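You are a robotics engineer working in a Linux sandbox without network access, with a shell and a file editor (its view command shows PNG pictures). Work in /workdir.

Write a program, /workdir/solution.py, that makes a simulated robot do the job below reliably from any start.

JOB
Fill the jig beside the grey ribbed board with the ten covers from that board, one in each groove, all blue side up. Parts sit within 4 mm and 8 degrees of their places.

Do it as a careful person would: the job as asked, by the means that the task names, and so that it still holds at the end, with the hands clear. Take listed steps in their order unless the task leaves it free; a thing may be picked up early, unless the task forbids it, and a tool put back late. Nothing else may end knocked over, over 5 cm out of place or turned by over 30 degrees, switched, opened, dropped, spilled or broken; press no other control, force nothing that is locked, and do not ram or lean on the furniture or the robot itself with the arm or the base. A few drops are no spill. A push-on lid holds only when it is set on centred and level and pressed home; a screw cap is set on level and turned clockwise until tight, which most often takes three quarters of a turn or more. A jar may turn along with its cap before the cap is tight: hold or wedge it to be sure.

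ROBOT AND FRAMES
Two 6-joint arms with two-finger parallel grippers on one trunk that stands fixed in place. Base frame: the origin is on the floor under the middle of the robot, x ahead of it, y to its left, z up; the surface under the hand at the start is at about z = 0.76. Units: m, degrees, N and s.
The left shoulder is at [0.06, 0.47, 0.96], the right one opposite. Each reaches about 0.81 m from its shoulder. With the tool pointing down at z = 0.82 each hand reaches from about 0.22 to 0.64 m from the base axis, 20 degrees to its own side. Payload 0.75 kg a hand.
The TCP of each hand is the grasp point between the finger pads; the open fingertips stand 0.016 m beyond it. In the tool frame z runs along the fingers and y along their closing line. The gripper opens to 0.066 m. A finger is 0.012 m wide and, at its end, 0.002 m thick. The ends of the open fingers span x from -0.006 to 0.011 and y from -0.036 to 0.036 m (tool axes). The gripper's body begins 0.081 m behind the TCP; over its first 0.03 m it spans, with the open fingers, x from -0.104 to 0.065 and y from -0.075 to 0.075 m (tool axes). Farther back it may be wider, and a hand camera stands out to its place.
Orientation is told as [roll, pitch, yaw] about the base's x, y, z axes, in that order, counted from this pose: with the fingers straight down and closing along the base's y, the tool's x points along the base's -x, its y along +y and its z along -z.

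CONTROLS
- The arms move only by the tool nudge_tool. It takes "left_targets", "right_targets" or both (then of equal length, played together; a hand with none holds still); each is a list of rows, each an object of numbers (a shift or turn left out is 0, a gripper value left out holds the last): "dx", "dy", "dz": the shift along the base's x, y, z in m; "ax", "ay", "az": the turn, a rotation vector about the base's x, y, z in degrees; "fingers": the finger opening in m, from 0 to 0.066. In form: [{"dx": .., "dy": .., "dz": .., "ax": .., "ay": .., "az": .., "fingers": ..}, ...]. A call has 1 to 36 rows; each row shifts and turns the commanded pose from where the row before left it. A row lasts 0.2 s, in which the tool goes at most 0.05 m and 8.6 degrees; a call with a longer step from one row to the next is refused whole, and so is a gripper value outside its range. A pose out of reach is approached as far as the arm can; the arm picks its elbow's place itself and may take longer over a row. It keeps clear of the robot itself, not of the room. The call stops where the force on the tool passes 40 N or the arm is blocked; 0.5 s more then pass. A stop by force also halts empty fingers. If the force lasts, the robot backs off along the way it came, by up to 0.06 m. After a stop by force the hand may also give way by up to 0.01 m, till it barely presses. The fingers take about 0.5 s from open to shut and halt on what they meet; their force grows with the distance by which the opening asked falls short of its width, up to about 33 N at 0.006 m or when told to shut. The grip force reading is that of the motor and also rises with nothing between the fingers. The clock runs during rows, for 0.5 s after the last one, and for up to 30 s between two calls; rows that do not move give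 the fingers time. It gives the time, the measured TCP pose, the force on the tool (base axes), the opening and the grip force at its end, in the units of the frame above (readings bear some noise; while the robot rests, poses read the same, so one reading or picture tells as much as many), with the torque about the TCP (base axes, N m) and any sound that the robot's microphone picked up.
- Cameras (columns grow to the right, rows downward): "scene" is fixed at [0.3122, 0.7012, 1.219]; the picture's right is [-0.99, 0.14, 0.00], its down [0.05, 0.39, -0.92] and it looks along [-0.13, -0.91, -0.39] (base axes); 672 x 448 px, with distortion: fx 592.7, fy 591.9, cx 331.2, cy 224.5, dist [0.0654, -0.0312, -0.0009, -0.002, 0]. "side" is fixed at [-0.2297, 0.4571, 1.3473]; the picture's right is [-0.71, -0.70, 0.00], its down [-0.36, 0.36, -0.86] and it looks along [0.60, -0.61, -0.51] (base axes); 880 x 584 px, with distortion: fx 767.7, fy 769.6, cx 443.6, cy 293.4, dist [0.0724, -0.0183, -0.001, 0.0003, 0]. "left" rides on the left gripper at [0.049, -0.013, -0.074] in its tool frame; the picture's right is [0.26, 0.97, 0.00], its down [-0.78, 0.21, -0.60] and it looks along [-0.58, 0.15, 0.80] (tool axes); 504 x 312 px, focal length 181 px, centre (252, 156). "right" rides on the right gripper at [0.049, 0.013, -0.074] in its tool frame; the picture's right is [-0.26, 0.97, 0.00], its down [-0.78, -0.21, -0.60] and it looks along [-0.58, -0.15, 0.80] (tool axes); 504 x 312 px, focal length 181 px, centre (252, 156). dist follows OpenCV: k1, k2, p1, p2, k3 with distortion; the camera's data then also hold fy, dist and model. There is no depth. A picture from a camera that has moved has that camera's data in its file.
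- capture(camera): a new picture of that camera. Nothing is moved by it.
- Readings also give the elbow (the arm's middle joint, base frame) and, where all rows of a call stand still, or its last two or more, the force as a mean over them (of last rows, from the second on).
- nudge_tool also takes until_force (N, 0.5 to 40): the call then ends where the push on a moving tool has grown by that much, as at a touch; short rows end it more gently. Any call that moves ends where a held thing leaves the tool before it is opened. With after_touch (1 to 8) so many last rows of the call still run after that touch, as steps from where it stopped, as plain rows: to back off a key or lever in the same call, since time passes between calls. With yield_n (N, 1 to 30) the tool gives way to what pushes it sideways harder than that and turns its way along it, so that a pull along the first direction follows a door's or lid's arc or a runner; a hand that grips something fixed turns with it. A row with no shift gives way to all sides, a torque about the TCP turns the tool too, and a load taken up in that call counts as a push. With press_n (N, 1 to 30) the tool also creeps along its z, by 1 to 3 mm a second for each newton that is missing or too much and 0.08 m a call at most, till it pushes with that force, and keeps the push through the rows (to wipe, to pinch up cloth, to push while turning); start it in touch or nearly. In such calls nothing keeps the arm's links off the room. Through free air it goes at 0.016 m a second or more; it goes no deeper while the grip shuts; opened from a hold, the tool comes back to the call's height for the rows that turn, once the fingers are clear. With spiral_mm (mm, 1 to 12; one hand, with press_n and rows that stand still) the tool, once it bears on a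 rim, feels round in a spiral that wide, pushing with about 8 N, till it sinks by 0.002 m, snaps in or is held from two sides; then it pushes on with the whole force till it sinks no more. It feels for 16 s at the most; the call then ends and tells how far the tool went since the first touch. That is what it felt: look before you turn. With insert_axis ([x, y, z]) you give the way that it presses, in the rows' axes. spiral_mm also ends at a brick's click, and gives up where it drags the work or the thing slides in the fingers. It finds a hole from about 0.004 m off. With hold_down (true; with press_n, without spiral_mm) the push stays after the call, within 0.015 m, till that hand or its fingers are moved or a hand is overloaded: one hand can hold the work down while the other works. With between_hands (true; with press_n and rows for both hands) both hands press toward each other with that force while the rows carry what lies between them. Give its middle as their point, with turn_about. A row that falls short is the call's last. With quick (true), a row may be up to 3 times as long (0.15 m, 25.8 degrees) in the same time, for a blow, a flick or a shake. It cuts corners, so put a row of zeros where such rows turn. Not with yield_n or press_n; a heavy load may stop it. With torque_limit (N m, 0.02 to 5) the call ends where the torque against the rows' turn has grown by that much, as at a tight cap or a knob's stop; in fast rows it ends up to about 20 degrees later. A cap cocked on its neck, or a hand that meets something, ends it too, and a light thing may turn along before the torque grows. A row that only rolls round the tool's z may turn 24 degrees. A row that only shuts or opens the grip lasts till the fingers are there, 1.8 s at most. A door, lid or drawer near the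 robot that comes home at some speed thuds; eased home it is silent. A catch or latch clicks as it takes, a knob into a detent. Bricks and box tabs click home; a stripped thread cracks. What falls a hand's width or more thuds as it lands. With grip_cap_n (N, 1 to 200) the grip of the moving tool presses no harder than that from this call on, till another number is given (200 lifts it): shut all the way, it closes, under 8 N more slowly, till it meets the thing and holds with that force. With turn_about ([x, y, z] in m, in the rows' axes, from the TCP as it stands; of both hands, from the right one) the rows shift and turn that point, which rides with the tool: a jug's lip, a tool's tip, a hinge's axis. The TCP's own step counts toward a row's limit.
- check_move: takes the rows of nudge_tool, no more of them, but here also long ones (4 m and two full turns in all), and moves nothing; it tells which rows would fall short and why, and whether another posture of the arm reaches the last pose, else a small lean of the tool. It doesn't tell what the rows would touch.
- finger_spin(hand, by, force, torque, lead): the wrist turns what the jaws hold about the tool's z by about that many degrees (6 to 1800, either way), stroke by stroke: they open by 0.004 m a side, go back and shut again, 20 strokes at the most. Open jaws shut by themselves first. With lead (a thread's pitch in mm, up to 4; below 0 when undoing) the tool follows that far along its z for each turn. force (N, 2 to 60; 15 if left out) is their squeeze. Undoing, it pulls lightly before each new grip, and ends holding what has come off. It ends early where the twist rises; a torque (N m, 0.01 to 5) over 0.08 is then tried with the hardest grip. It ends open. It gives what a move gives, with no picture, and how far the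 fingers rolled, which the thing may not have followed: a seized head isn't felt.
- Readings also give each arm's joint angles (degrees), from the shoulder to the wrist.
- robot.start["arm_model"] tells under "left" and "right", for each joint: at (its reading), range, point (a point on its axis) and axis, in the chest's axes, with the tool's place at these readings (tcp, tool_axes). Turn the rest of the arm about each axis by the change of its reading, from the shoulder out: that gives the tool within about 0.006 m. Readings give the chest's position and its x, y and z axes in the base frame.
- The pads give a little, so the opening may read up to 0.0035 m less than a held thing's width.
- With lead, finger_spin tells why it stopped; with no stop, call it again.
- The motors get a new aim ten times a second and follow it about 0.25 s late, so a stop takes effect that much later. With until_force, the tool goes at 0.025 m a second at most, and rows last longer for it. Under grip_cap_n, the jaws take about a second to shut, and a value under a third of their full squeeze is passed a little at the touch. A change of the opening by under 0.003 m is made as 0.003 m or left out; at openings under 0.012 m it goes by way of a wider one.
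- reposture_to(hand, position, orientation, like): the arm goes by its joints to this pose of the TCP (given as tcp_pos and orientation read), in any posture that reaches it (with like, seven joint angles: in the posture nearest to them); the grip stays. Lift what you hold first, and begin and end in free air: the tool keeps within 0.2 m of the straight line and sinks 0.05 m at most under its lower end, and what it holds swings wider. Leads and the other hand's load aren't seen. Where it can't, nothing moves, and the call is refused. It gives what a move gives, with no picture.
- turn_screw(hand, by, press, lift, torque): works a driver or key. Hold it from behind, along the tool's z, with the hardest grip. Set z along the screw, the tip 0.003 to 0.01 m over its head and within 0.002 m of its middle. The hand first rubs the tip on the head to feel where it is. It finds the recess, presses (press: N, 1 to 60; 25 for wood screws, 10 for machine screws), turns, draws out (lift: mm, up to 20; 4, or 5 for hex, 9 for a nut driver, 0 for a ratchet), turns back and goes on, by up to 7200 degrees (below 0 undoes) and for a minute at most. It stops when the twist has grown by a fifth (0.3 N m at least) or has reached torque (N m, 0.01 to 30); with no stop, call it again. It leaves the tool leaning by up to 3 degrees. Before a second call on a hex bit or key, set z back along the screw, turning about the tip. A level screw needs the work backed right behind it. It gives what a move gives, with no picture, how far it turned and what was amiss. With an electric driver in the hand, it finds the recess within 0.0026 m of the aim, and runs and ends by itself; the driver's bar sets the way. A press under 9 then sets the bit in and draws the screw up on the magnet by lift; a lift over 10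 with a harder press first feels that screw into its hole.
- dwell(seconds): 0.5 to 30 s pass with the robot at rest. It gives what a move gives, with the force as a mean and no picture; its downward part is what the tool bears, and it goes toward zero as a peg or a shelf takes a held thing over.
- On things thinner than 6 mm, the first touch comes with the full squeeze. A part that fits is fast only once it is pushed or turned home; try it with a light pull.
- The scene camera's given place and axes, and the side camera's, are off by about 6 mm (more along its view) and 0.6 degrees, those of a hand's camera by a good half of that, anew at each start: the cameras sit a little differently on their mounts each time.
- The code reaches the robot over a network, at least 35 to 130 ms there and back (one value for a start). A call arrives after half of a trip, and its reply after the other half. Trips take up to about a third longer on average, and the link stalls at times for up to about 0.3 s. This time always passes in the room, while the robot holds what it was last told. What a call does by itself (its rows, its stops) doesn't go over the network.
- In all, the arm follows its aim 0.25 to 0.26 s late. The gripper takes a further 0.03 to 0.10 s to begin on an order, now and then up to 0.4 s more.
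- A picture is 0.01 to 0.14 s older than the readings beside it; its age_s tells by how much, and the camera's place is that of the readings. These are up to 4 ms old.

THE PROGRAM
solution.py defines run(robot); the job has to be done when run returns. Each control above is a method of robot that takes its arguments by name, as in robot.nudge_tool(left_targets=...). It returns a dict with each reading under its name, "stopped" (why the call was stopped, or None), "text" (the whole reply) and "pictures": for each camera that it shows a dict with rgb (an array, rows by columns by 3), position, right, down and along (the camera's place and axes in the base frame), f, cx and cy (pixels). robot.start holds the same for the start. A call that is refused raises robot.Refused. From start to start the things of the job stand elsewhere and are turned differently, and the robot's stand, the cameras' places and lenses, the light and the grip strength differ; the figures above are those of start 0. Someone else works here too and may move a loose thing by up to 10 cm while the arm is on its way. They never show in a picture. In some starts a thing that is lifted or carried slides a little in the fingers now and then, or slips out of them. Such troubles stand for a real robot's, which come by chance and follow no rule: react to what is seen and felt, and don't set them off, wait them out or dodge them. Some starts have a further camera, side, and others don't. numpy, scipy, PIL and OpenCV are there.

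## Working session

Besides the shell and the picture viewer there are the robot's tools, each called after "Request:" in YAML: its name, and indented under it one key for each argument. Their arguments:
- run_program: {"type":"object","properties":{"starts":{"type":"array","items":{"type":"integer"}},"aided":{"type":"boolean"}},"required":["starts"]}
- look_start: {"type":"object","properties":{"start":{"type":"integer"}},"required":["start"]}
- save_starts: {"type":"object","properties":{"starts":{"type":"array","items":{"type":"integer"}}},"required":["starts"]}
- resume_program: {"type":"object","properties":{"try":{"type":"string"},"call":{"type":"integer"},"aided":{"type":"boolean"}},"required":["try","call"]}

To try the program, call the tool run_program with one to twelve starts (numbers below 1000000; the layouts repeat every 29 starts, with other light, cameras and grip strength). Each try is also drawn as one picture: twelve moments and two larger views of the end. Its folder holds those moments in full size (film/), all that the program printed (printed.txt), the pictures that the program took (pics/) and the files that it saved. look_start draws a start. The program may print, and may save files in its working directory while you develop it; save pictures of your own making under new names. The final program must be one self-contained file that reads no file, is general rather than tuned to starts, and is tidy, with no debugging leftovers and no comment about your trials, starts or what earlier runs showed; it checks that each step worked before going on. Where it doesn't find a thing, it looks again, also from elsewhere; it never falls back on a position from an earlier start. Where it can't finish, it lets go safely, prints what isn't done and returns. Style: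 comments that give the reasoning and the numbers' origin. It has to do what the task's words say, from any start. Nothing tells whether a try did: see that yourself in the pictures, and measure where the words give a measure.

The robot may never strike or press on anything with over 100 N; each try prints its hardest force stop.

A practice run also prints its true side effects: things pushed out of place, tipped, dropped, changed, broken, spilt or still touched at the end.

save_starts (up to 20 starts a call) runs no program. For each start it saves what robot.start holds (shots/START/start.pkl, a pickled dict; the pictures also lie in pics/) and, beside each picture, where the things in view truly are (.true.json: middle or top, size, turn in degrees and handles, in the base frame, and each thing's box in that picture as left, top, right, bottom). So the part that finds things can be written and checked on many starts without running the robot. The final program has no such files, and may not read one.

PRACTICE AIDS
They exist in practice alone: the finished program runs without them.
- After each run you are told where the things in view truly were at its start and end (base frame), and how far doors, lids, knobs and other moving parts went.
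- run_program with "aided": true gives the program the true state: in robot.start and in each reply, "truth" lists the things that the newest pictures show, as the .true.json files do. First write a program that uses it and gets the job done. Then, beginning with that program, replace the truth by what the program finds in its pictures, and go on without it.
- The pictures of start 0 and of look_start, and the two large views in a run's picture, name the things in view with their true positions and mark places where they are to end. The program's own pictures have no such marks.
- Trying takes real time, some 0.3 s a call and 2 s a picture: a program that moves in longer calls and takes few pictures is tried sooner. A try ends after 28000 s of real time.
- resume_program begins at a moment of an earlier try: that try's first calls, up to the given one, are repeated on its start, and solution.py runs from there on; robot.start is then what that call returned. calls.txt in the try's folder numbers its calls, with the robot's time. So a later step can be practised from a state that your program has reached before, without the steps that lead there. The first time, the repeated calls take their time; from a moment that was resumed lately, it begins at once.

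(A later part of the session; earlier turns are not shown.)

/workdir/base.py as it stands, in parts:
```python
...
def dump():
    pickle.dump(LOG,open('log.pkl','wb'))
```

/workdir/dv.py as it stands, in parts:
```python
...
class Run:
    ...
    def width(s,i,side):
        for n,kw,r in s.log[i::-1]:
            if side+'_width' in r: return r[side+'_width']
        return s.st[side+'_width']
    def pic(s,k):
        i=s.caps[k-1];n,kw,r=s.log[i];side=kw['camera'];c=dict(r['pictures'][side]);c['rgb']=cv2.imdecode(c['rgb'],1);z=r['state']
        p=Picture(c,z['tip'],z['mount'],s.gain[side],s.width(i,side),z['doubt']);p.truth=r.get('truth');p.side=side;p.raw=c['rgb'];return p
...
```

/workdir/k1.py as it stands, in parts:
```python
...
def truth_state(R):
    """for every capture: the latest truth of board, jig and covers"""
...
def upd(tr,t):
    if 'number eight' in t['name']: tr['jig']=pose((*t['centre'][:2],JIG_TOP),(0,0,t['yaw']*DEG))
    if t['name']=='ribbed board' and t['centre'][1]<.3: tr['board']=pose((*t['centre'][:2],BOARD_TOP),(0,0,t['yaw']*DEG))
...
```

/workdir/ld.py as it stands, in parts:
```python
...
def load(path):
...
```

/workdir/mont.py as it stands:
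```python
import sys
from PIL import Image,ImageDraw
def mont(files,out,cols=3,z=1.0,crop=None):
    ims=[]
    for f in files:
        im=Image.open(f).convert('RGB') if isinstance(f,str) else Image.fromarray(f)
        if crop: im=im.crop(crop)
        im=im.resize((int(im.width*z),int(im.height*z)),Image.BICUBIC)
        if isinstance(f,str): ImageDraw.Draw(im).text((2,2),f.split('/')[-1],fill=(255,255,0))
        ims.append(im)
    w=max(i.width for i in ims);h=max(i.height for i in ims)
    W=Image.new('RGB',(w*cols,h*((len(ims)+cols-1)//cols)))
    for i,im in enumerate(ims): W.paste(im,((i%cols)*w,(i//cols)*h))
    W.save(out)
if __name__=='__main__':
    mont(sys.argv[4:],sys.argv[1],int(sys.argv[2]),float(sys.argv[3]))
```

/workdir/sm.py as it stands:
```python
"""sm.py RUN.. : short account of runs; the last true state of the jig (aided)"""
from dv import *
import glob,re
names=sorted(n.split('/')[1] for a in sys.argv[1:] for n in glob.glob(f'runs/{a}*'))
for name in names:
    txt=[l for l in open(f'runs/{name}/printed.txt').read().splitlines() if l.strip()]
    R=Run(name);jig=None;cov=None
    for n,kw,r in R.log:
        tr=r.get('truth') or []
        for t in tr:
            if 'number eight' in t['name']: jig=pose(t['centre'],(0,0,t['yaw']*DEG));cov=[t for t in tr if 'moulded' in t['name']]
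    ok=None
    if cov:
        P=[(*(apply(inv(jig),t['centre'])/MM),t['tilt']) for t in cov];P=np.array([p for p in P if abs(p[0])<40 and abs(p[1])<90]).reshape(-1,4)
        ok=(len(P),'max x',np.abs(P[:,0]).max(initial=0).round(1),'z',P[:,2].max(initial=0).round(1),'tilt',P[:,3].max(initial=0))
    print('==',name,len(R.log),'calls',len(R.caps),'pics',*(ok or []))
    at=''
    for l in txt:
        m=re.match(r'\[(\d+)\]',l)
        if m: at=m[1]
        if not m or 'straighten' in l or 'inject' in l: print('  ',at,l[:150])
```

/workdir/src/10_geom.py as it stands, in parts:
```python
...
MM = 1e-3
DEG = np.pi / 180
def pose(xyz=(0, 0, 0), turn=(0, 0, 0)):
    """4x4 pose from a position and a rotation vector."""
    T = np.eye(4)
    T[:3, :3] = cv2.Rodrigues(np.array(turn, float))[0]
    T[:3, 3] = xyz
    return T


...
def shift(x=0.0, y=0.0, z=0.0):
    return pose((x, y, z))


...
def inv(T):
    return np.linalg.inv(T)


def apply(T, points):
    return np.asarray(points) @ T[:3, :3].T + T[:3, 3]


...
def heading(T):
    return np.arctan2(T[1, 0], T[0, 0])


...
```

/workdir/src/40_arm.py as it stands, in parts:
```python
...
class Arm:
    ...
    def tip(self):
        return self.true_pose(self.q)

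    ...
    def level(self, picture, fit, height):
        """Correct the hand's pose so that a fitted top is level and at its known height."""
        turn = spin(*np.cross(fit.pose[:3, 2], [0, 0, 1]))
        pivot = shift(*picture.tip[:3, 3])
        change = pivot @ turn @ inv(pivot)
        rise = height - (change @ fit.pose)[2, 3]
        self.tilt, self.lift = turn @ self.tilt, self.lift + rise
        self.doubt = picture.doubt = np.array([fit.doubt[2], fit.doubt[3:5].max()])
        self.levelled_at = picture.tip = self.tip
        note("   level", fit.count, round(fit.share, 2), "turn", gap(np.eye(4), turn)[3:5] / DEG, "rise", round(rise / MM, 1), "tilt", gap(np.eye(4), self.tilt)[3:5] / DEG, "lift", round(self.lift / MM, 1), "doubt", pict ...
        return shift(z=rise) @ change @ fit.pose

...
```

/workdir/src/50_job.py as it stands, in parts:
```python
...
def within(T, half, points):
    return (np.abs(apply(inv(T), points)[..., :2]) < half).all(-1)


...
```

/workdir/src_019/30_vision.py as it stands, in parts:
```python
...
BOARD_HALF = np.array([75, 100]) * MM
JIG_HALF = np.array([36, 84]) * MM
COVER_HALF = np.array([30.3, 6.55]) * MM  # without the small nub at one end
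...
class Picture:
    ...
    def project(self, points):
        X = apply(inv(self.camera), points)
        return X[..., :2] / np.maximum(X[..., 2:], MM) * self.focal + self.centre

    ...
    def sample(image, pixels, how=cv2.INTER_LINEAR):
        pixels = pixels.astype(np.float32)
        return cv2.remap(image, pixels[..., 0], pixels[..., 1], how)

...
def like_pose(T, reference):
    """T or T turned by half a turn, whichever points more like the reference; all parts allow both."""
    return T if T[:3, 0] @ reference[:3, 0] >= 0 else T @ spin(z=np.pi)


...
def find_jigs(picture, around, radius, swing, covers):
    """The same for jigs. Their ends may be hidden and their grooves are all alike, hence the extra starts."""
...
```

Request:
run_program:
  starts: [27,6,13,21,35,10]
  aided: true

```text
start 27: the program ran to its end; ended at 269 s after 109 calls; force stops 0; side effects: none; picture: runs/021_start27/film.png
truly, at the start (base frame, m): grooved jig number eight middle [0.442, -0.091, 0.768], turned -81.0 degrees; moulded cover middle [0.292, 0.124, 0.773], turned -84.0 degrees; moulded cover middle [0.295, 0.049, 0.773], turned -84.0 degrees; moulded cover middle [0.331, 0.126, 0.773], turned -90.0 degrees; moulded cover middle [0.334, 0.049, 0.773], turned -87.0 degrees; moulded cover middle [0.37, 0.129, 0.773], turned -86.0 degrees; moulded cover middle [0.373, 0.05, 0.773], turned -83.0 degrees; moulded cover middle [0.409, 0.13, 0.773], turned -89.0 degrees; moulded cover middle [0.412, 0.051, 0.773], turned -81.0 degrees; moulded cover middle [0.448, 0.129, 0.773], turned -94.0 degrees; moulded cover middle [0.451, 0.052, 0.773], turned -93.0 degrees; ribbed board middle [0.371, 0.089, 0.765], turned -88.0 degrees; roller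 wheel middle [0.56, 0.0, 0.775], turned to 0.4 degrees (shut 0.0, open 360.0); press ram middle [0.67, -0.18, 0.875], slid to 0.0 (shut 0.0, open 0.028); press lever middle [0.659, -0.22, 1.078], turned to -0.0 degrees (shut 0.0, open 80.0); hand roller middle [0.56, 0.062, 0.772], turned -90.0 degrees
truly, at the end (base frame, m): grooved jig number eight middle [0.442, -0.091, 0.768], turned -81.0 degrees; moulded cover middle [0.509, -0.083, 0.776], turned -81.0 degrees; moulded cover middle [0.376, -0.102, 0.776], turned -81.0 degrees; moulded cover middle [0.331, 0.125, 0.773], turned -90.0 degrees; moulded cover middle [0.389, -0.099, 0.777], turned 100.0 degrees; moulded cover middle [0.37, 0.129, 0.773], turned -86.0 degrees; moulded cover middle [0.403, -0.097, 0.777], turned -81.0 degrees; moulded cover middle [0.435, -0.092, 0.779], turned -83.0 degrees; moulded cover middle [0.471, -0.086, 0.779], turned -66.0 degrees; moulded cover middle [0.448, 0.129, 0.773], turned -94.0 degrees; moulded cover middle [0.451, 0.052, 0.773], turned -93.0 degrees; press lever middle [0.659, -0.22, 1.078], turned to -0.0 degrees (shut 0.0, open 80.0); roller wheel middle [0.56, 0.0, 0.775], turned to 0.4 degrees (shut 0.0, open 360.0); press ram middle [0.67, -0.18, 0.875], slid to 0.0 (shut 0.0, open 0.028); ribbed board middle [0.371, 0.089, 0.765], turned -88.0 degrees; hand roller middle [0.56, 0.062, 0.772], turned -90.0 degrees
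truly, parts that move: roller wheel turns from 0 (shut) to 360 (open) degrees: 0.4 at the start, 0.4 to 0.4 on the way, 0.4 at the end; press ram slides from 0 (shut) to 28 (open) mm: 0 at the start, 0 to 0 on the way, 0 at the end; press lever turns from 0 (shut) to 80 (open) degrees: -0 at the start, -0 to -0 on the way, -0 at the end; clear key slides from 0 (shut) to 2 (open) mm: -0 at the start, -0 to -0 on the way, -0 at the end; plus-one key slides from 0 (shut) to 2 (open) mm: -0 at the start, -0 to -0 on the way, -0 at the end

start 6: the program ran to its end; ended at 279 s after 112 calls; force stops 0; side effects: none; picture: runs/021_start6/film.png
truly, at the start (base frame, m): grooved jig number eight middle [0.315, -0.113, 0.768], turned -51.0 degrees; moulded cover middle [0.293, 0.115, 0.773], turned -86.0 degrees; moulded cover middle [0.293, 0.041, 0.773], turned -85.0 degrees; moulded cover middle [0.332, 0.116, 0.773], turned -91.0 degrees; moulded cover middle [0.332, 0.04, 0.773], turned -88.0 degrees; moulded cover middle [0.37, 0.119, 0.773], turned -88.0 degrees; moulded cover middle [0.372, 0.039, 0.773], turned -84.0 degrees; moulded cover middle [0.409, 0.119, 0.773], turned -90.0 degrees; moulded cover middle [0.41, 0.04, 0.773], turned -83.0 degrees; moulded cover middle [0.449, 0.117, 0.773], turned -95.0 degrees; moulded cover middle [0.45, 0.04, 0.773], turned -94.0 degrees; ribbed board middle [0.371, 0.079, 0.765], turned -89.0 degrees; press lever middle [0.609, -0.22, 1.078], turned to -0.0 degrees (shut 0.0, open 80.0); hand roller middle [0.51, 0.063, 0.772], turned -90.0 degrees; roller wheel middle [0.51, 0.0, 0.775], turned to 0.4 degrees (shut 0.0, open 360.0); plastic cover middle [0.498, 0.28, 0.776], turned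 -90.0 degrees
truly, at the end (base frame, m): grooved jig number eight middle [0.315, -0.113, 0.768], turned -51.0 degrees; moulded cover middle [0.354, -0.079, 0.776], turned -51.0 degrees; moulded cover middle [0.264, -0.155, 0.776], turned -52.0 degrees; moulded cover middle [0.345, -0.092, 0.776], turned -51.0 degrees; moulded cover middle [0.299, -0.125, 0.777], turned -52.0 degrees; moulded cover middle [0.37, 0.117, 0.773], turned -87.0 degrees; moulded cover middle [0.276, -0.146, 0.776], turned -51.0 degrees; moulded cover middle [0.337, -0.111, 0.778], turned -59.0 degrees; moulded cover middle [0.41, 0.039, 0.773], turned -82.0 degrees; moulded cover middle [0.448, 0.116, 0.773], turned -95.0 degrees; moulded cover middle [0.449, 0.039, 0.773], turned -94.0 degrees; plastic cover middle [0.499, 0.444, 0.776], turned -94.0 degrees; plastic cover middle [0.513, 0.442, 0.776], turned -94.0 degrees; plastic cover middle [0.498, 0.28, 0.776], turned -90.0 degrees; ribbed board middle [0.37, 0.077, 0.765], turned -89.0 degrees; plastic cover middle [0.528, 0.441, 0.776], turned -94.0 degrees
truly, parts that move: press lever turns from 0 (shut) to 80 (open) degrees: -0 at the start, -0 to -0 on the way, -0 at the end; roller wheel turns from 0 (shut) to 360 (open) degrees: 0.4 at the start, 0.4 to 0.4 on the way, 0.4 at the end; press ram slides from 0 (shut) to 28 (open) mm: 0 at the start, 0 to 0 on the way, 0 at the end; clear key slides from 0 (shut) to 2 (open) mm: -0 at the start, -0 to -0 on the way, -0 at the end; plus-one key slides from 0 (shut) to 2 (open) mm: -0 at the start, -0 to -0 on the way, -0 at the end

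start 13: the program ran to its end; ended at 329 s after 122 calls; force stops 0; side effects: none; picture: runs/021_start13/film.png
truly, at the start (base frame, m): grooved jig number eight middle [0.32, -0.14, 0.768], turned -96.0 degrees; moulded cover middle [0.274, 0.136, 0.773], turned -80.0 degrees; moulded cover middle [0.282, 0.062, 0.773], turned -79.0 degrees; moulded cover middle [0.312, 0.141, 0.773], turned -85.0 degrees; moulded cover middle [0.321, 0.065, 0.773], turned -82.0 degrees; moulded cover middle [0.351, 0.148, 0.773], turned -82.0 degrees; moulded cover middle [0.36, 0.069, 0.773], turned -78.0 degrees; moulded cover middle [0.39, 0.152, 0.773], turned -84.0 degrees; moulded cover middle [0.399, 0.074, 0.773], turned -77.0 degrees; moulded cover middle [0.429, 0.154, 0.773], turned -90.0 degrees; moulded cover middle [0.438, 0.078, 0.773], turned -88.0 degrees; ribbed board middle [0.356, 0.108, 0.765], turned -83.0 degrees; press lever middle [0.609, -0.22, 1.078], turned to -0.0 degrees (shut 0.0, open 80.0); press ram middle [0.62, -0.18, 0.875], slid to 0.0 (shut 0.0, open 0.028); roller wheel middle [0.51, 0.0, 0.775], turned to 0.4 degrees (shut 0.0, open 360.0); hand roller middle [0.51, 0.063, 0.772], turned -90.0 degrees
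truly, at the end (base frame, m): grooved jig number eight middle [0.32, -0.14, 0.768], turned -96.0 degrees; moulded cover middle [0.312, -0.141, 0.776], turned 85.0 degrees; moulded cover middle [0.253, -0.133, 0.776], turned -96.0 degrees; moulded cover middle [0.281, -0.093, 0.775], turned -95.0 degrees; moulded cover middle [0.374, -0.145, 0.778], turned 86.0 degrees; moulded cover middle [0.351, 0.147, 0.773], turned -82.0 degrees; moulded cover middle [0.268, -0.135, 0.776], turned -95.0 degrees; moulded cover middle [0.345, -0.135, 0.779], turned -47.0 degrees; moulded cover middle [0.399, 0.073, 0.773], turned -76.0 degrees; moulded cover middle [0.428, 0.154, 0.773], turned -89.0 degrees; moulded cover middle [0.438, 0.077, 0.773], turned -88.0 degrees; plastic cover middle [0.499, 0.444, 0.776], turned -94.0 degrees; plastic cover middle [0.513, 0.442, 0.776], turned -94.0 degrees; plastic cover middle [0.498, 0.28, 0.776], turned -90.0 degrees; plastic cover middle [0.528, 0.441, 0.776], turned -94.0 degrees; plastic cover middle [0.513, 0.281, 0.776], turned -90.0 degrees
truly, parts that move: press lever turns from 0 (shut) to 80 (open) degrees: -0 at the start, -0 to -0 on the way, -0 at the end; press ram slides from 0 (shut) to 28 (open) mm: 0 at the start, 0 to 0 on the way, 0 at the end; roller wheel turns from 0 (shut) to 360 (open) degrees: 0.4 at the start, 0.4 to 0.4 on the way, 0.4 at the end; clear key slides from 0 (shut) to 2 (open) mm: -0 at the start, -0 to -0 on the way, -0 at the end; plus-one key slides from 0 (shut) to 2 (open) mm: -0 at the start, -0 to -0 on the way, -0 at the end

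start 21: the program ran to its end; ended at 251 s after 107 calls; force stops 0; side effects: none; picture: runs/021_start21/film.png
truly, at the start (base frame, m): grooved jig number eight middle [0.364, -0.137, 0.768], turned -76.0 degrees; moulded cover middle [0.253, 0.148, 0.773], turned -90.0 degrees; moulded cover middle [0.248, 0.073, 0.773], turned -89.0 degrees; moulded cover middle [0.292, 0.146, 0.773], turned -96.0 degrees; moulded cover middle [0.287, 0.069, 0.773], turned -92.0 degrees; moulded cover middle [0.331, 0.145, 0.773], turned -92.0 degrees; moulded cover middle [0.325, 0.066, 0.773], turned -89.0 degrees; moulded cover middle [0.37, 0.143, 0.773], turned -95.0 degrees; moulded cover middle [0.364, 0.064, 0.773], turned -87.0 degrees; moulded cover middle [0.408, 0.138, 0.773], turned -100.0 degrees; moulded cover middle [0.403, 0.061, 0.773], turned -99.0 degrees; ribbed board middle [0.328, 0.106, 0.765], turned -94.0 degrees; hand roller middle [0.51, 0.062, 0.772], turned -90.0 degrees; press lever middle [0.609, -0.22, 1.078], turned to -0.0 degrees (shut 0.0, open 80.0); press ram middle [0.62, -0.18, 0.875], slid to 0.0 (shut 0.0, open 0.028); plastic cover middle [0.498, 0.28, 0.776], turned -90.0 degrees
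truly, at the end (base frame, m): grooved jig number eight middle [0.364, -0.137, 0.768], turned -76.0 degrees; moulded cover middle [0.253, 0.148, 0.773], turned -90.0 degrees; moulded cover middle [0.3, -0.154, 0.776], turned -75.0 degrees; moulded cover middle [0.292, 0.146, 0.773], turned -96.0 degrees; moulded cover middle [0.416, -0.123, 0.777], turned -76.0 degrees; moulded cover middle [0.331, 0.145, 0.773], turned -92.0 degrees; moulded cover middle [0.314, -0.148, 0.776], turned -76.0 degrees; moulded cover middle [0.331, -0.14, 0.778], turned -74.0 degrees; moulded cover middle [0.387, -0.134, 0.776], turned -76.0 degrees; moulded cover middle [0.408, 0.138, 0.773], turned -100.0 degrees; moulded cover middle [0.359, -0.138, 0.777], turned -76.0 degrees; press lever middle [0.609, -0.22, 1.078], turned to -0.0 degrees (shut 0.0, open 80.0); press ram middle [0.62, -0.18, 0.875], slid to 0.0 (shut 0.0, open 0.028); plastic cover middle [0.499, 0.444, 0.776], turned -94.0 degrees; roller wheel middle [0.51, 0.0, 0.775], turned to 0.4 degrees (shut 0.0, open 360.0); plastic cover middle [0.513, 0.442, 0.776], turned -94.0 degrees
truly, parts that move: press lever turns from 0 (shut) to 80 (open) degrees: -0 at the start, -0 to -0 on the way, -0 at the end; press ram slides from 0 (shut) to 28 (open) mm: 0 at the start, 0 to 0 on the way, 0 at the end; roller wheel turns from 0 (shut) to 360 (open) degrees: 0.4 at the start, 0.4 to 0.4 on the way, 0.4 at the end; clear key slides from 0 (shut) to 2 (open) mm: -0 at the start, -0 to -0 on the way, -0 at the end; plus-one key slides from 0 (shut) to 2 (open) mm: -0 at the start, -0 to -0 on the way, -0 at the end

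start 35: the program ran to its end; ended at 309 s after 118 calls; force stops 0; side effects: none; picture: runs/021_start35/film.png
truly, at the start (base frame, m): grooved jig number eight middle [0.315, -0.113, 0.768], turned -51.0 degrees; moulded cover middle [0.293, 0.115, 0.773], turned -86.0 degrees; moulded cover middle [0.293, 0.041, 0.773], turned -85.0 degrees; moulded cover middle [0.332, 0.116, 0.773], turned -91.0 degrees; moulded cover middle [0.333, 0.04, 0.773], turned -88.0 degrees; moulded cover middle [0.371, 0.119, 0.773], turned -88.0 degrees; moulded cover middle [0.372, 0.039, 0.773], turned -84.0 degrees; moulded cover middle [0.41, 0.119, 0.773], turned -90.0 degrees; moulded cover middle [0.411, 0.04, 0.773], turned -83.0 degrees; moulded cover middle [0.449, 0.117, 0.773], turned -95.0 degrees; moulded cover middle [0.45, 0.04, 0.773], turned -94.0 degrees; press ram middle [0.62, -0.18, 0.875], slid to 0.0 (shut 0.0, open 0.028); press lever middle [0.609, -0.22, 1.078], turned to -0.0 degrees (shut 0.0, open 80.0); roller wheel middle [0.51, 0.0, 0.775], turned to 0.4 degrees (shut 0.0, open 360.0); ribbed board middle [0.371, 0.079, 0.765], turned -89.0 degrees; hand roller middle [0.51, 0.062, 0.772], turned -90.0 degrees
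truly, at the end (base frame, m): grooved jig number eight middle [0.315, -0.113, 0.768], turned -51.0 degrees; moulded cover middle [0.284, -0.134, 0.776], turned -51.0 degrees; moulded cover middle [0.263, -0.155, 0.776], turned -51.0 degrees; moulded cover middle [0.388, -0.057, 0.772], turned -100.0 degrees; moulded cover middle [0.346, -0.088, 0.777], turned 129.0 degrees; moulded cover middle [0.37, 0.118, 0.773], turned -87.0 degrees; moulded cover middle [0.275, -0.146, 0.776], turned -51.0 degrees; moulded cover middle [0.32, -0.108, 0.779], turned -76.0 degrees; moulded cover middle [0.41, 0.04, 0.773], turned -82.0 degrees; moulded cover middle [0.448, 0.117, 0.773], turned -95.0 degrees; moulded cover middle [0.449, 0.04, 0.773], turned -94.0 degrees; plastic cover middle [0.499, 0.444, 0.776], turned -94.0 degrees; plastic cover middle [0.513, 0.442, 0.776], turned -94.0 degrees; plastic cover middle [0.498, 0.28, 0.776], turned -90.0 degrees; ribbed board middle [0.371, 0.079, 0.765], turned -89.0 degrees; plastic cover middle [0.528, 0.441, 0.776], turned -94.0 degrees
truly, parts that move: press ram slides from 0 (shut) to 28 (open) mm: 0 at the start, 0 to 0 on the way, 0 at the end; press lever turns from 0 (shut) to 80 (open) degrees: -0 at the start, -0 to -0 on the way, -0 at the end; roller wheel turns from 0 (shut) to 360 (open) degrees: 0.4 at the start, 0.4 to 0.4 on the way, 0.4 at the end; clear key slides from 0 (shut) to 2 (open) mm: -0 at the start, -0 to -0 on the way, -0 at the end; plus-one key slides from 0 (shut) to 2 (open) mm: -0 at the start, -0 to -0 on the way, -0 at the end

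start 10: the program ran to its end; ended at 253 s after 104 calls; force stops 0; side effects: cr cover8 is still touched; picture: runs/021_start10/film.png
truly, at the start (base frame, m): grooved jig number eight middle [0.341, -0.124, 0.768], turned -127.0 degrees; moulded cover middle [0.25, 0.098, 0.773], turned -72.0 degrees; moulded cover middle [0.268, 0.026, 0.773], turned -71.0 degrees; moulded cover middle [0.287, 0.108, 0.773], turned -78.0 degrees; moulded cover middle [0.307, 0.034, 0.773], turned -74.0 degrees; moulded cover middle [0.325, 0.12, 0.773], turned -74.0 degrees; moulded cover middle [0.345, 0.043, 0.773], turned -70.0 degrees; moulded cover middle [0.362, 0.13, 0.773], turned -76.0 degrees; moulded cover middle [0.382, 0.053, 0.773], turned -69.0 degrees; moulded cover middle [0.401, 0.137, 0.773], turned -82.0 degrees; moulded cover middle [0.42, 0.062, 0.773], turned -80.0 degrees; ribbed board middle [0.335, 0.082, 0.765], turned -75.0 degrees; press lever middle [0.609, -0.22, 1.078], turned to -0.0 degrees (shut 0.0, open 80.0); hand roller middle [0.51, 0.062, 0.772], turned -90.0 degrees; roller wheel middle [0.51, 0.0, 0.775], turned to 0.4 degrees (shut 0.0, open 360.0); press ram middle [0.62, -0.18, 0.875], slid to 0.0 (shut 0.0, open 0.028)
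truly, at the end (base frame, m): grooved jig number eight middle [0.341, -0.124, 0.768], turned -127.0 degrees; moulded cover middle [0.323, -0.111, 0.776], turned 54.0 degrees; moulded cover middle [0.312, -0.101, 0.776], turned 54.0 degrees; moulded cover middle [0.287, 0.108, 0.773], turned -78.0 degrees; moulded cover middle [0.375, -0.147, 0.778], turned 58.0 degrees; moulded cover middle [0.325, 0.12, 0.773], turned -74.0 degrees; moulded cover middle [0.362, -0.108, 0.778], turned 39.0 degrees; moulded cover middle [0.284, -0.087, 0.778], turned -140.0 degrees; moulded cover middle [0.382, 0.053, 0.773], turned -69.0 degrees; moulded cover middle [0.4, 0.136, 0.799], turned -82.0 degrees; moulded cover middle [0.42, 0.063, 0.773], turned -80.0 degrees; ribbed board middle [0.335, 0.082, 0.765], turned -75.0 degrees; hand roller middle [0.51, 0.062, 0.772], turned -90.0 degrees; plastic cover middle [0.498, 0.28, 0.776], turned -90.0 degrees; plastic cover middle [0.513, 0.281, 0.776], turned -90.0 degrees; plastic cover middle [0.528, 0.28, 0.776], turned -90.0 degrees
truly, parts that move: press lever turns from 0 (shut) to 80 (open) degrees: -0 at the start, -0 to -0 on the way, -0 at the end; roller wheel turns from 0 (shut) to 360 (open) degrees: 0.4 at the start, 0.4 to 0.4 on the way, 0.4 at the end; press ram slides from 0 (shut) to 28 (open) mm: 0 at the start, 0 to 0 on the way, 0 at the end; clear key slides from 0 (shut) to 2 (open) mm: -0 at the start, -0 to -0 on the way, -0 at the end; plus-one key slides from 0 (shut) to 2 (open) mm: -0 at the start, -0 to -0 on the way, -0 at the end
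```

```bash
cd /workdir && python3 sm.py 021 | grep -v inject | cut -c1-150; cat > m3.py <<'E'
from dv import *
from k1 import truth_state
import glob
ims=[]
for d in sorted(glob.glob('runs/021*')):
    R=Run(d[5:]);S=truth_state(R);K=len(R.caps)
    J=S[K]['jig']
    print(d[5:],[(tuple(np.round(apply(inv(J),t['centre'])/MM+[0,0,16-16]).astype(int).tolist()),round((t['yaw']-heading(J)/DEG+90)%180-90),t['tilt']) for t in S[K]['covers'] if within(J,JIG_HALF+.04,t['centre'])])
    p=R.pic(K-3)
    T=J;c=p.project(J[:3,3]).astype(int)
    ims.append(p.raw[max(c[1]-80,0):max(c[1]-80,0)+160,max(c[0]-125,0):max(c[0]-125,0)+250])
mont(ims,'v/pv.png',cols=3,z=2.1)
E
python3 m3.py
```

```text
== 021_start10 104 calls 28 pics 5 max x 25.4 z 10.0 tilt 180.0
   41 Setback the right hand has lost its cover
   104 Traceback (most recent call last):
   104   File "solution.py", line 1441, in run
   104     try: _run(spy)
   104          ~~~~^^^^^
   104   File "solution.py", line 1476, in _run
   104     i = rng.choice(far or ok); g = G[i // 2]; used.append(g)
   104   File "numpy/random/_generator.pyx", line 869, in numpy.random._generator.Generator.choice
   104 ValueError: a cannot be empty unless no samples are taken
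   104 cpu 8.753995837
== 021_start13 122 calls 38 pics 5 max x 7.6 z 11.0 tilt 180.0
   108 Setback the left hand has lost its cover
   122 cpu 11.466173554
== 021_start21 107 calls 38 pics 6 max x 5.1 z 10.0 tilt 180.0
   107 cpu 11.232132223
== 021_start27 109 calls 35 pics 6 max x 2.6 z 11.0 tilt 180.0
   38 Setback the jig isn't where it was
   109 cpu 10.490101242
== 021_start35 118 calls 37 pics 5 max x 3.2 z 11.0 tilt 180.0
   118 cpu 11.419233537
== 021_start6 112 calls 38 pics 6 max x 12.3 z 10.0 tilt 178.0
   112 cpu 11.570411647
021_start10 [((0, -22, 0), 1, 0), ((-1, -37, 0), 1, 0), ((-2, 41, 2), 5, 166), ((-25, 7, 2), -14, 0), ((5, -68, 2), -13, 180)]
021_start13 [((2, -8, 0), 1, 0), ((0, -67, 0), 0, 0), ((-43, -44, -1), 1, 28), ((-1, 54, 2), 2, 166), ((0, -52, 0), 1, 0), ((-8, 24, 3), 49, 180)]
021_start21 [((1, -66, 0), 1, 0), ((-1, 54, 1), 0, 166), ((-1, -51, 0), 0, 0), ((-5, -33, 2), 2, 180), ((3, 23, 0), 0, 0), ((0, -5, 1), 0, 19)]
021_start27 [((3, 67, 0), 0, 0), ((1, -67, 0), 0, 0), ((0, -54, 1), 1, 166), ((0, -39, 1), 0, 166), ((0, -7, 3), -2, 180), ((0, 29, 3), 15, 15)]
021_start35 [((-3, -37, 0), 0, 0), ((0, -67, 0), 0, 0), ((2, 92, -4), -49, 160), ((0, 40, 1), 0, 164), ((0, -52, 0), 0, 0), ((-1, 7, 3), -25, 180)]
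021_start6 [((-2, 52, 0), 0, 0), ((1, -66, 0), -1, 0), ((3, 37, 0), 0, 0), ((-1, -20, 1), -1, 166), ((1, -51, 0), 0, 0), ((12, 18, 2), -8, 178)]
```

View /workdir/v/pv.png

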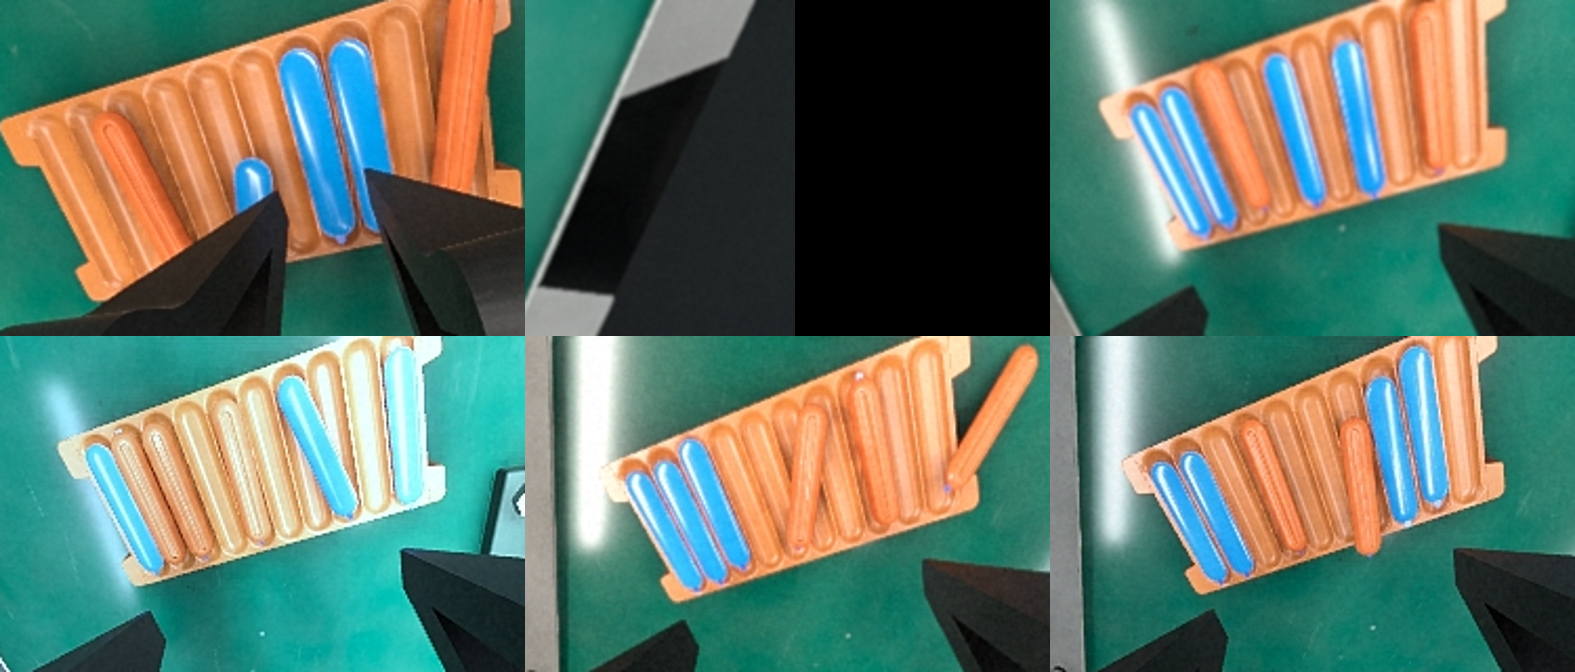

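```bash
cd /workdir && cat > m4.py <<'E'
"""where slipped covers came to rest (aided runs)"""
from dv import *
from k1 import upd
import glob
for d in sorted(sum([glob.glob(f'runs/{a}*') for a in sys.argv[1:]],[])):
    try: st,log=pickle.load(open(d+'/log.pkl','rb'))
    except Exception: continue
    tr={}
    for t in st.get('truth') or []: upd(tr,t)
    for i,(n,kw,r) in enumerate(log):
        for t in r.get('truth') or []: upd(tr,t)
        if n=='nudge_tool' and ('left the tool' in (r['stopped'] or '') or r.get('injected')):
            s='left' if 'left_targets' in kw else 'right';tcp=np.array(r[s+'_tcp_pos'])
            prev=[t['centre'] for t in log[i-1][2].get('truth') or [] if 'moulded' in t['name']]
            j=min(i+2,len(log)-1)
            new=[t for t in log[j][2].get('truth') or [] if 'moulded' in t['name'] and min([np.linalg.norm(np.array(t['centre'])-p) for p in prev],default=1)>.004]
            def say(t):
                for k,h in (('jig',JIG_HALF),('board',BOARD_HALF)):
                    if k in tr and within(tr[k],h+.02,t['centre']): return (k,apply(inv(tr[k]),t['centre']).round(3)*1e3,round((t['yaw']-heading(tr[k])/DEG+90)%180-90),t['tilt'])
                return ('mat',t['centre'],t['tilt'])
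            print(d[5:],i+1,'level' if abs(r[s+'_orientation'][0])>45 else 'down',round(tcp[2]-.776,3),*[say(t) for t in new[:3]])
E
python3 m4.py 01 021
```

```text
013_start0 217 level 0.127 ('board', array([-10.,  -6., 129.]), 89, 2)
014_start0 36 down 0.05 ('jig', array([ 1., 50.,  1.]), 0, 166)
015_start4 38 down 0.087 ('jig', array([ -8., -66.,   2.]), -38, 180)
015_start4 124 down 0.249 ('mat', [0.486, 0.07, 0.762], 0) ('board', array([-38.,  95.,  -1.]), 33, 16)
015_start4 171 down 0.118 ('jig', array([-52.,  -9., -14.]), 87, 0)
015_start4 279 down 0.23 ('board', array([-23., -41.,   3.]), 10, 169)
015_start5 228 down 0.029 ('board', array([40., 85.,  2.]), 2, 0)
015_start7 114 down 0.022 ('jig', array([ 4., 67.,  0.]), 0, 0)
019_start4 176 down 0.023 ('jig', array([ 1., 40.,  1.]), 0, 164)
019_start7 100 down 0.032 ('jig', array([  7., -41.,   4.]), 47, 172)
021_start10 42 down 0.036 ('jig', array([-23.,   6.,   3.]), -29, 0)
021_start13 109 down 0.051 ('jig', array([-43., -44.,  -1.]), 1, 28)
```

```bash
cd /workdir && cat > m5.py <<'E'
from dv import *
from k1 import truth_state
def jigfit(R,S,k,p):
    """the jig in the picture's own frame"""
    J=S[k]['jig'];p.doubt=np.hypot(p.doubt,[2.5*MM,2*DEG])
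    fs=find_jigs(p,J,.04,30,[])
    if not fs: return None
    f=max(fs,key=lambda f:f.count);return like_pose(f.pose,J)
def rect(p,T,img,step=.5*MM,half=(50*MM,96*MM)):
    y,x=np.meshgrid(*[np.arange(-round(h/step),round(h/step)+1)*step for h in half[::-1]])
    return p.sample(img,p.project(apply(T,np.dstack([x,y,0*x]))))
if __name__=='__main__':
    name=sys.argv[1];R=Run(name);S=truth_state(R);ims=[]
    for k in map(int,sys.argv[2:]):
        k=k if k>0 else len(R.caps)+k;p=R.pic(k);T=jigfit(R,S,k,p)
        if T is None: print(k,'no jig');T=S[k]['jig']
        c=rect(p,T@shift(z=MM),p.rgb);raw=rect(p,T@shift(z=MM),p.raw);kn=rect(p,T,p.classes)[...,3]>.5
        r,g,b=np.moveaxis(cv2.GaussianBlur(c,(0,0),1),-1,0)
        h=(r-g)/np.maximum(r-b,1);m=np.median(h[kn]);print(k,m,np.median(raw[kn],0),p.tip[2,3])
        ims+=[raw,np.dstack([np.where(kn,128+(h-m)*500,0).clip(0,255).astype(np.uint8)]*3)]
    mont(ims,'v/pv.png',cols=4,z=1)
E
grep "picture\|inject" runs/021_start27/printed.txt | tr '\n' ' ' | sed 's/ *picture//g'; python3 m5.py 021_start27 2 -4 -3 -2 -1 -6 -9 -8
```

```text
[5] 1 left [8] 2 right [10] 3 right [12] 4 right [14] 5 right [20] 6 right [22] 7 right [24] 8 right [27] 9 right [29] 10 right [36] 11 right [38] 12 right [45] 13 right [49] 14 right [52] 15 right [53] inject og 1 [56] 16 right [59] 17 right [62] 18 left [66] 19 left [68] 20 left [69] inject ox 4 [72] 21 left [75] 22 right [77] 23 right [81] 24 right [83] 25 right [84] inject drop 9 [87] 26 right [89] 27 right [91] 28 right [95] 29 right [97] 30 right [98] inject drop 7 [101] 31 right [103] 32 right [105] 33 right [107] 34 right [109] 35 right 2 no jig
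2 0.21025825 [244. 233. 194.] 0.9912406189216649
31 0.49765962 [205. 192. 159.] 0.8000935649340448
32 0.46606672 [226. 191. 149.] 0.8778923848135886
33 0.5278658 [223. 175. 132.] 0.815483249391504
34 0.48896495 [229. 182. 135.] 0.8151817339469088
29 no jig
29 0.62171227 [209. 137.  84.] 0.7926052789538476
26 0.26264596 [236. 220. 175.] 0.803285585442644
27 0.47490895 [217. 188. 146.] 0.8760728627805641
```

View /workdir/v/pv.png

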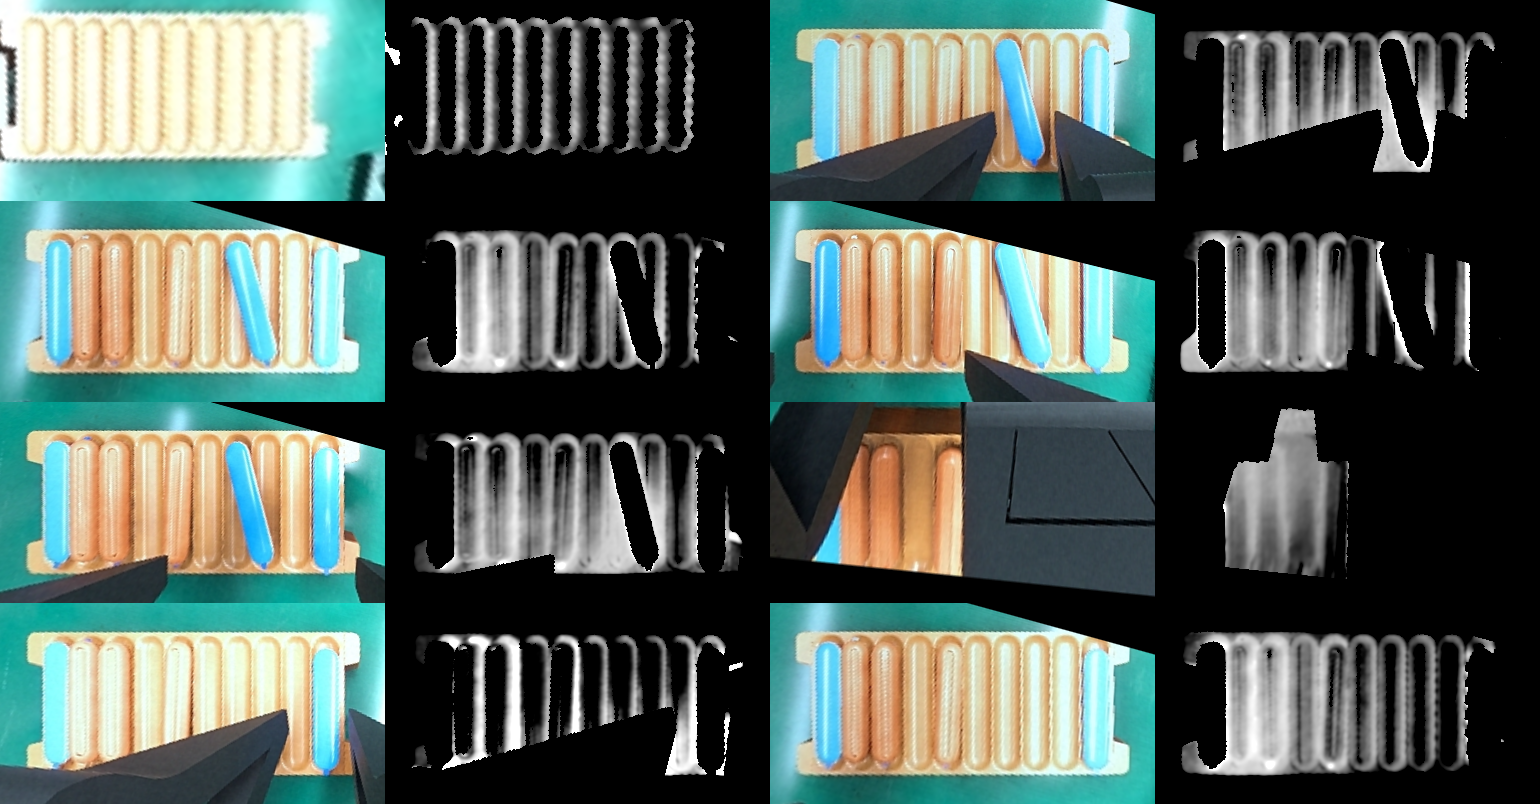

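```bash
cd /workdir && cat > m6.py <<'E'
"""data set: pictures of the jig with a fitted jig pose and the true covers in its frame"""
from m5 import *
import glob
out=[]
for d in sorted(glob.glob('runs/021*'))+['runs/019_start4','runs/019_start7','runs/019_start8','runs/019_start2','runs/014_start0','runs/019_start6','runs/019_start9']:
    name=d[5:];R=Run(name);S=truth_state(R);n=0
    for k in S:
        p=R.pic(k);J=S[k].get('jig')
        if J is None or p.tip[2,2]>-.5 or not within(J,JIG_HALF+.02,p.tip[:3,3]) or p.tip[2,3]>.9 or 8.5*MM<R.width(R.caps[k-1],p.side)<12.6*MM: continue
        C=[(*apply(inv(J),t['centre']),((t['yaw']-heading(J)/DEG+90)%180-90)*DEG,t['tilt']) for t in S[k]['covers'] if within(J,JIG_HALF+.03,t['centre'])]
        if not name.startswith('021'):
            key=(sum(c[4]>60 for c in C),len(C),p.tip[2,3]>.85)
            if sum(o['name']==name and o['key']==key for o in out)>=1: continue
        else: key=None
        T=jigfit(R,S,k,p)
        if T is None: print(name,k,'no jig');continue
        out.append(dict(name=name,k=k,T=T,C=C,key=key,high=p.tip[2,3]>.85,width=R.width(R.caps[k-1],p.side)))
pickle.dump(out,open('jigset.pkl','wb'));print(len(out),sum(any(c[4]>120 for c in o['C']) for o in out))
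E
python3 m6.py; cat > m7.py <<'E'
from m5 import *
D=pickle.load(open('jigset.pkl','rb'));runs={}
def getpic(o):
    if o['name'] not in runs: runs[o['name']]=Run(o['name'])
    return runs[o['name']].pic(o['k'])
def masks(o,step=.5*MM,half=(50*MM,96*MM)):
    y,x=np.meshgrid(*[np.arange(-round(h/step),round(h/step)+1)*step for h in half[::-1]]);G=np.dstack([x,y,0*x])
    cov=np.zeros(x.shape,bool);jig=(abs(x)<34*MM)&(abs(y)<74*MM)
    for c in o['C']:
        T=pose((c[0],c[1],0),(0,0,c[3]));jig&=~within(T,COVER_HALF+4*MM,G)
        if c[4]>120: cov|=within(T,COVER_HALF-[5*MM,2.5*MM],G)
    return jig,cov
if __name__=='__main__':
    ims=[]
    for name in ('021_start27','021_start13','021_start6','021_start21'):
        O=[o for o in D if o['name']==name and o['high'] and any(c[4]>120 for c in o['C'])][-1]
        p=getpic(O);c=rect(p,O['T']@shift(z=2*MM),cv2.GaussianBlur(p.raw.astype(np.float32),(0,0),.6));kn=rect(p,O['T'],p.known)>.9;jig,cov=masks(O)
        for a,b in ((1,0),(2,1)):
            im=np.zeros((256,256,3),np.uint8);im[::50]=im[:,::50]=50
            for m,col in((jig,1),(cov,0)):
                v=c[m&kn].astype(int);im[255-v[:,b],v[:,a],col]=255
            ims.append(im)
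        print(name,runs[name].gain[p.side])
    mont(ims,'v/pv.png',cols=4,z=1.5)
E
python3 m7.py
```

```text
128 63
021_start27 [1.33 1.07 1.  ]
021_start13 [1.05 1.02 1.  ]
021_start6 [1.09 1.04 1.  ]
021_start21 [1.1  1.03 1.  ]
```

View /workdir/v/pv.png

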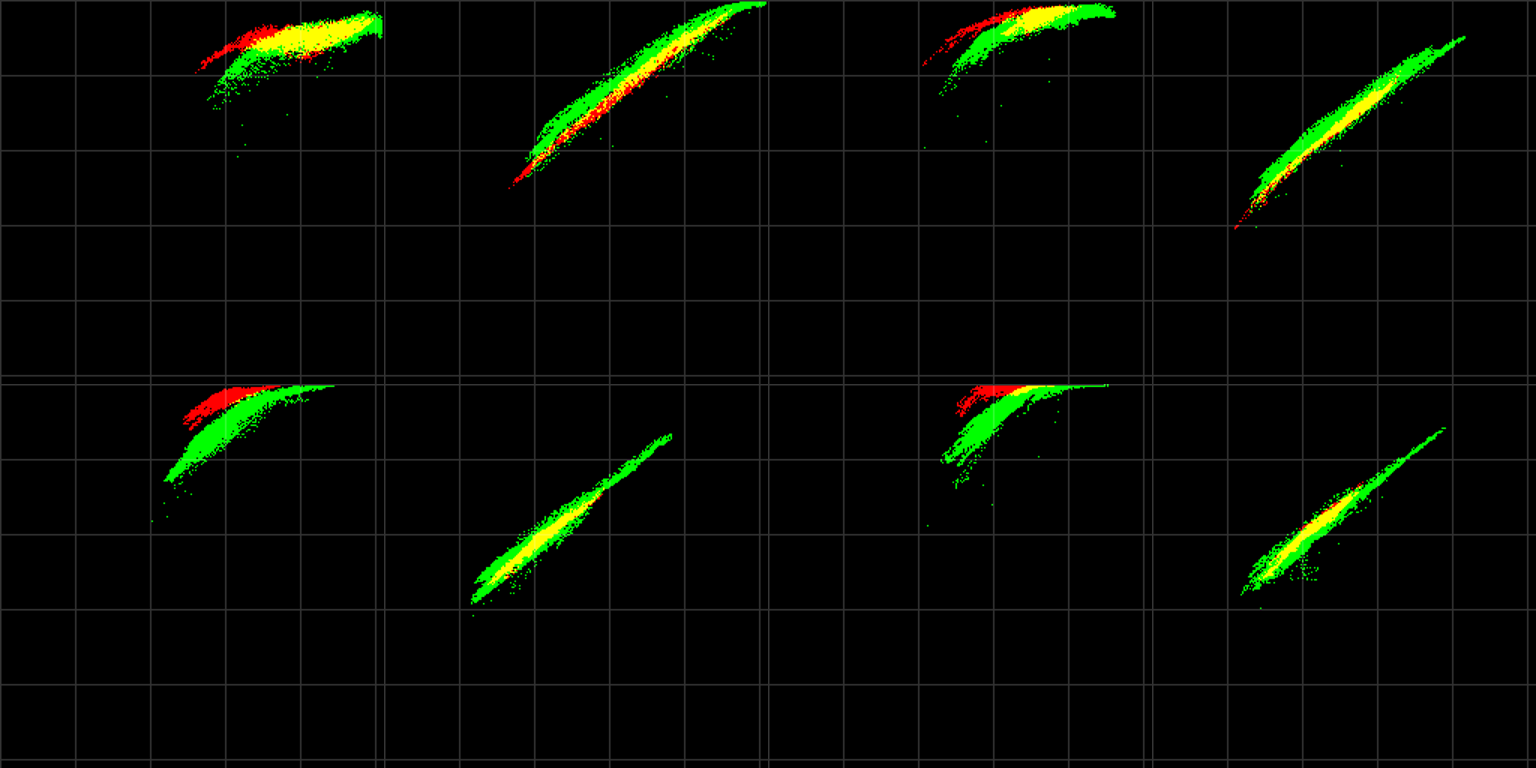

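```bash
cd /workdir && cat > m8.py <<'E'
from m7 import *
def redness(p,gain,pad=3):
    raw=cv2.GaussianBlur(p.raw.astype(np.float32),(0,0),.8)
    top=np.maximum(np.percentile(raw,99.9,axis=(0,1)),225)+pad
    u=np.arctanh((raw/top).clip(0,.995)**2.2)*(top*gain/255)**2.2
    r,g,b=np.moveaxis(u,-1,0)
    return np.log(np.maximum(r-g,1e-3)/np.maximum(g-b,1e-3)).astype(np.float32),np.log(r/np.maximum(g,1e-3)+1e-3).astype(np.float32),top
if __name__=='__main__':
    ims=[]
    sel=[('021_start27',32),('021_start27',34),('021_start27',31),('021_start13',35),('021_start13',37),('021_start21',35)]
    for name,k in sel:
        O=next(o for o in D if o['name']==name and o['k']==k);p=getpic(O);T=O['T']@shift(z=2*MM);jig,cov=masks(O);kn=rect(p,T,p.classes)[...,3]>.5
        a,b,top=redness(p,runs[name].gain[p.side]);row=[rect(p,T,p.raw)]
        for h in (a,b):
            h=rect(p,T,h);m=np.median(h[kn&(jig|cov)]);print(name,k,top,np.percentile(h[kn&jig]-m,[10,50,90]),np.percentile(h[kn&cov]-m,[10,50,90]))
            row.append(np.dstack([np.where(kn,100+(h-m)*200,0).clip(0,255).astype(np.uint8)]*3))
        ims+=row
    mont(ims,'v/pv.png',cols=3,z=1)
E
python3 m8.py
```

```text
021_start27 32 [244.21 257.84 257.69] [-0.52 -0.07  0.17] [-0.28  0.25  0.57]
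021_start27 32 [244.21 257.84 257.69] [-0.35 -0.04  0.22] [-0.28  0.11  0.47]
021_start27 34 [250.78 257.73 257.87] [-0.32 -0.01  0.14] [-0.43  0.05  0.39]
021_start27 34 [250.78 257.73 257.87] [-0.3   0.02  0.2 ] [-0.43 -0.06  0.3 ]
021_start27 31 [228.   250.24 257.89] [-0.56  0.11  0.59] [-0.6  -0.15  0.42]
021_start27 31 [228.   250.24 257.89] [-0.26  0.11  0.56] [-0.33 -0.15  0.25]Traceback (most recent call last):
  File "/workdir/m8.py", line 12, in <module>
    O=next(o for o in D if o['name']==name and o['k']==k);p=getpic(O);T=O['T']@shift(z=2*MM);jig,cov=masks(O);kn=rect(p,T,p.classes)[...,3]>.5
StopIteration
```

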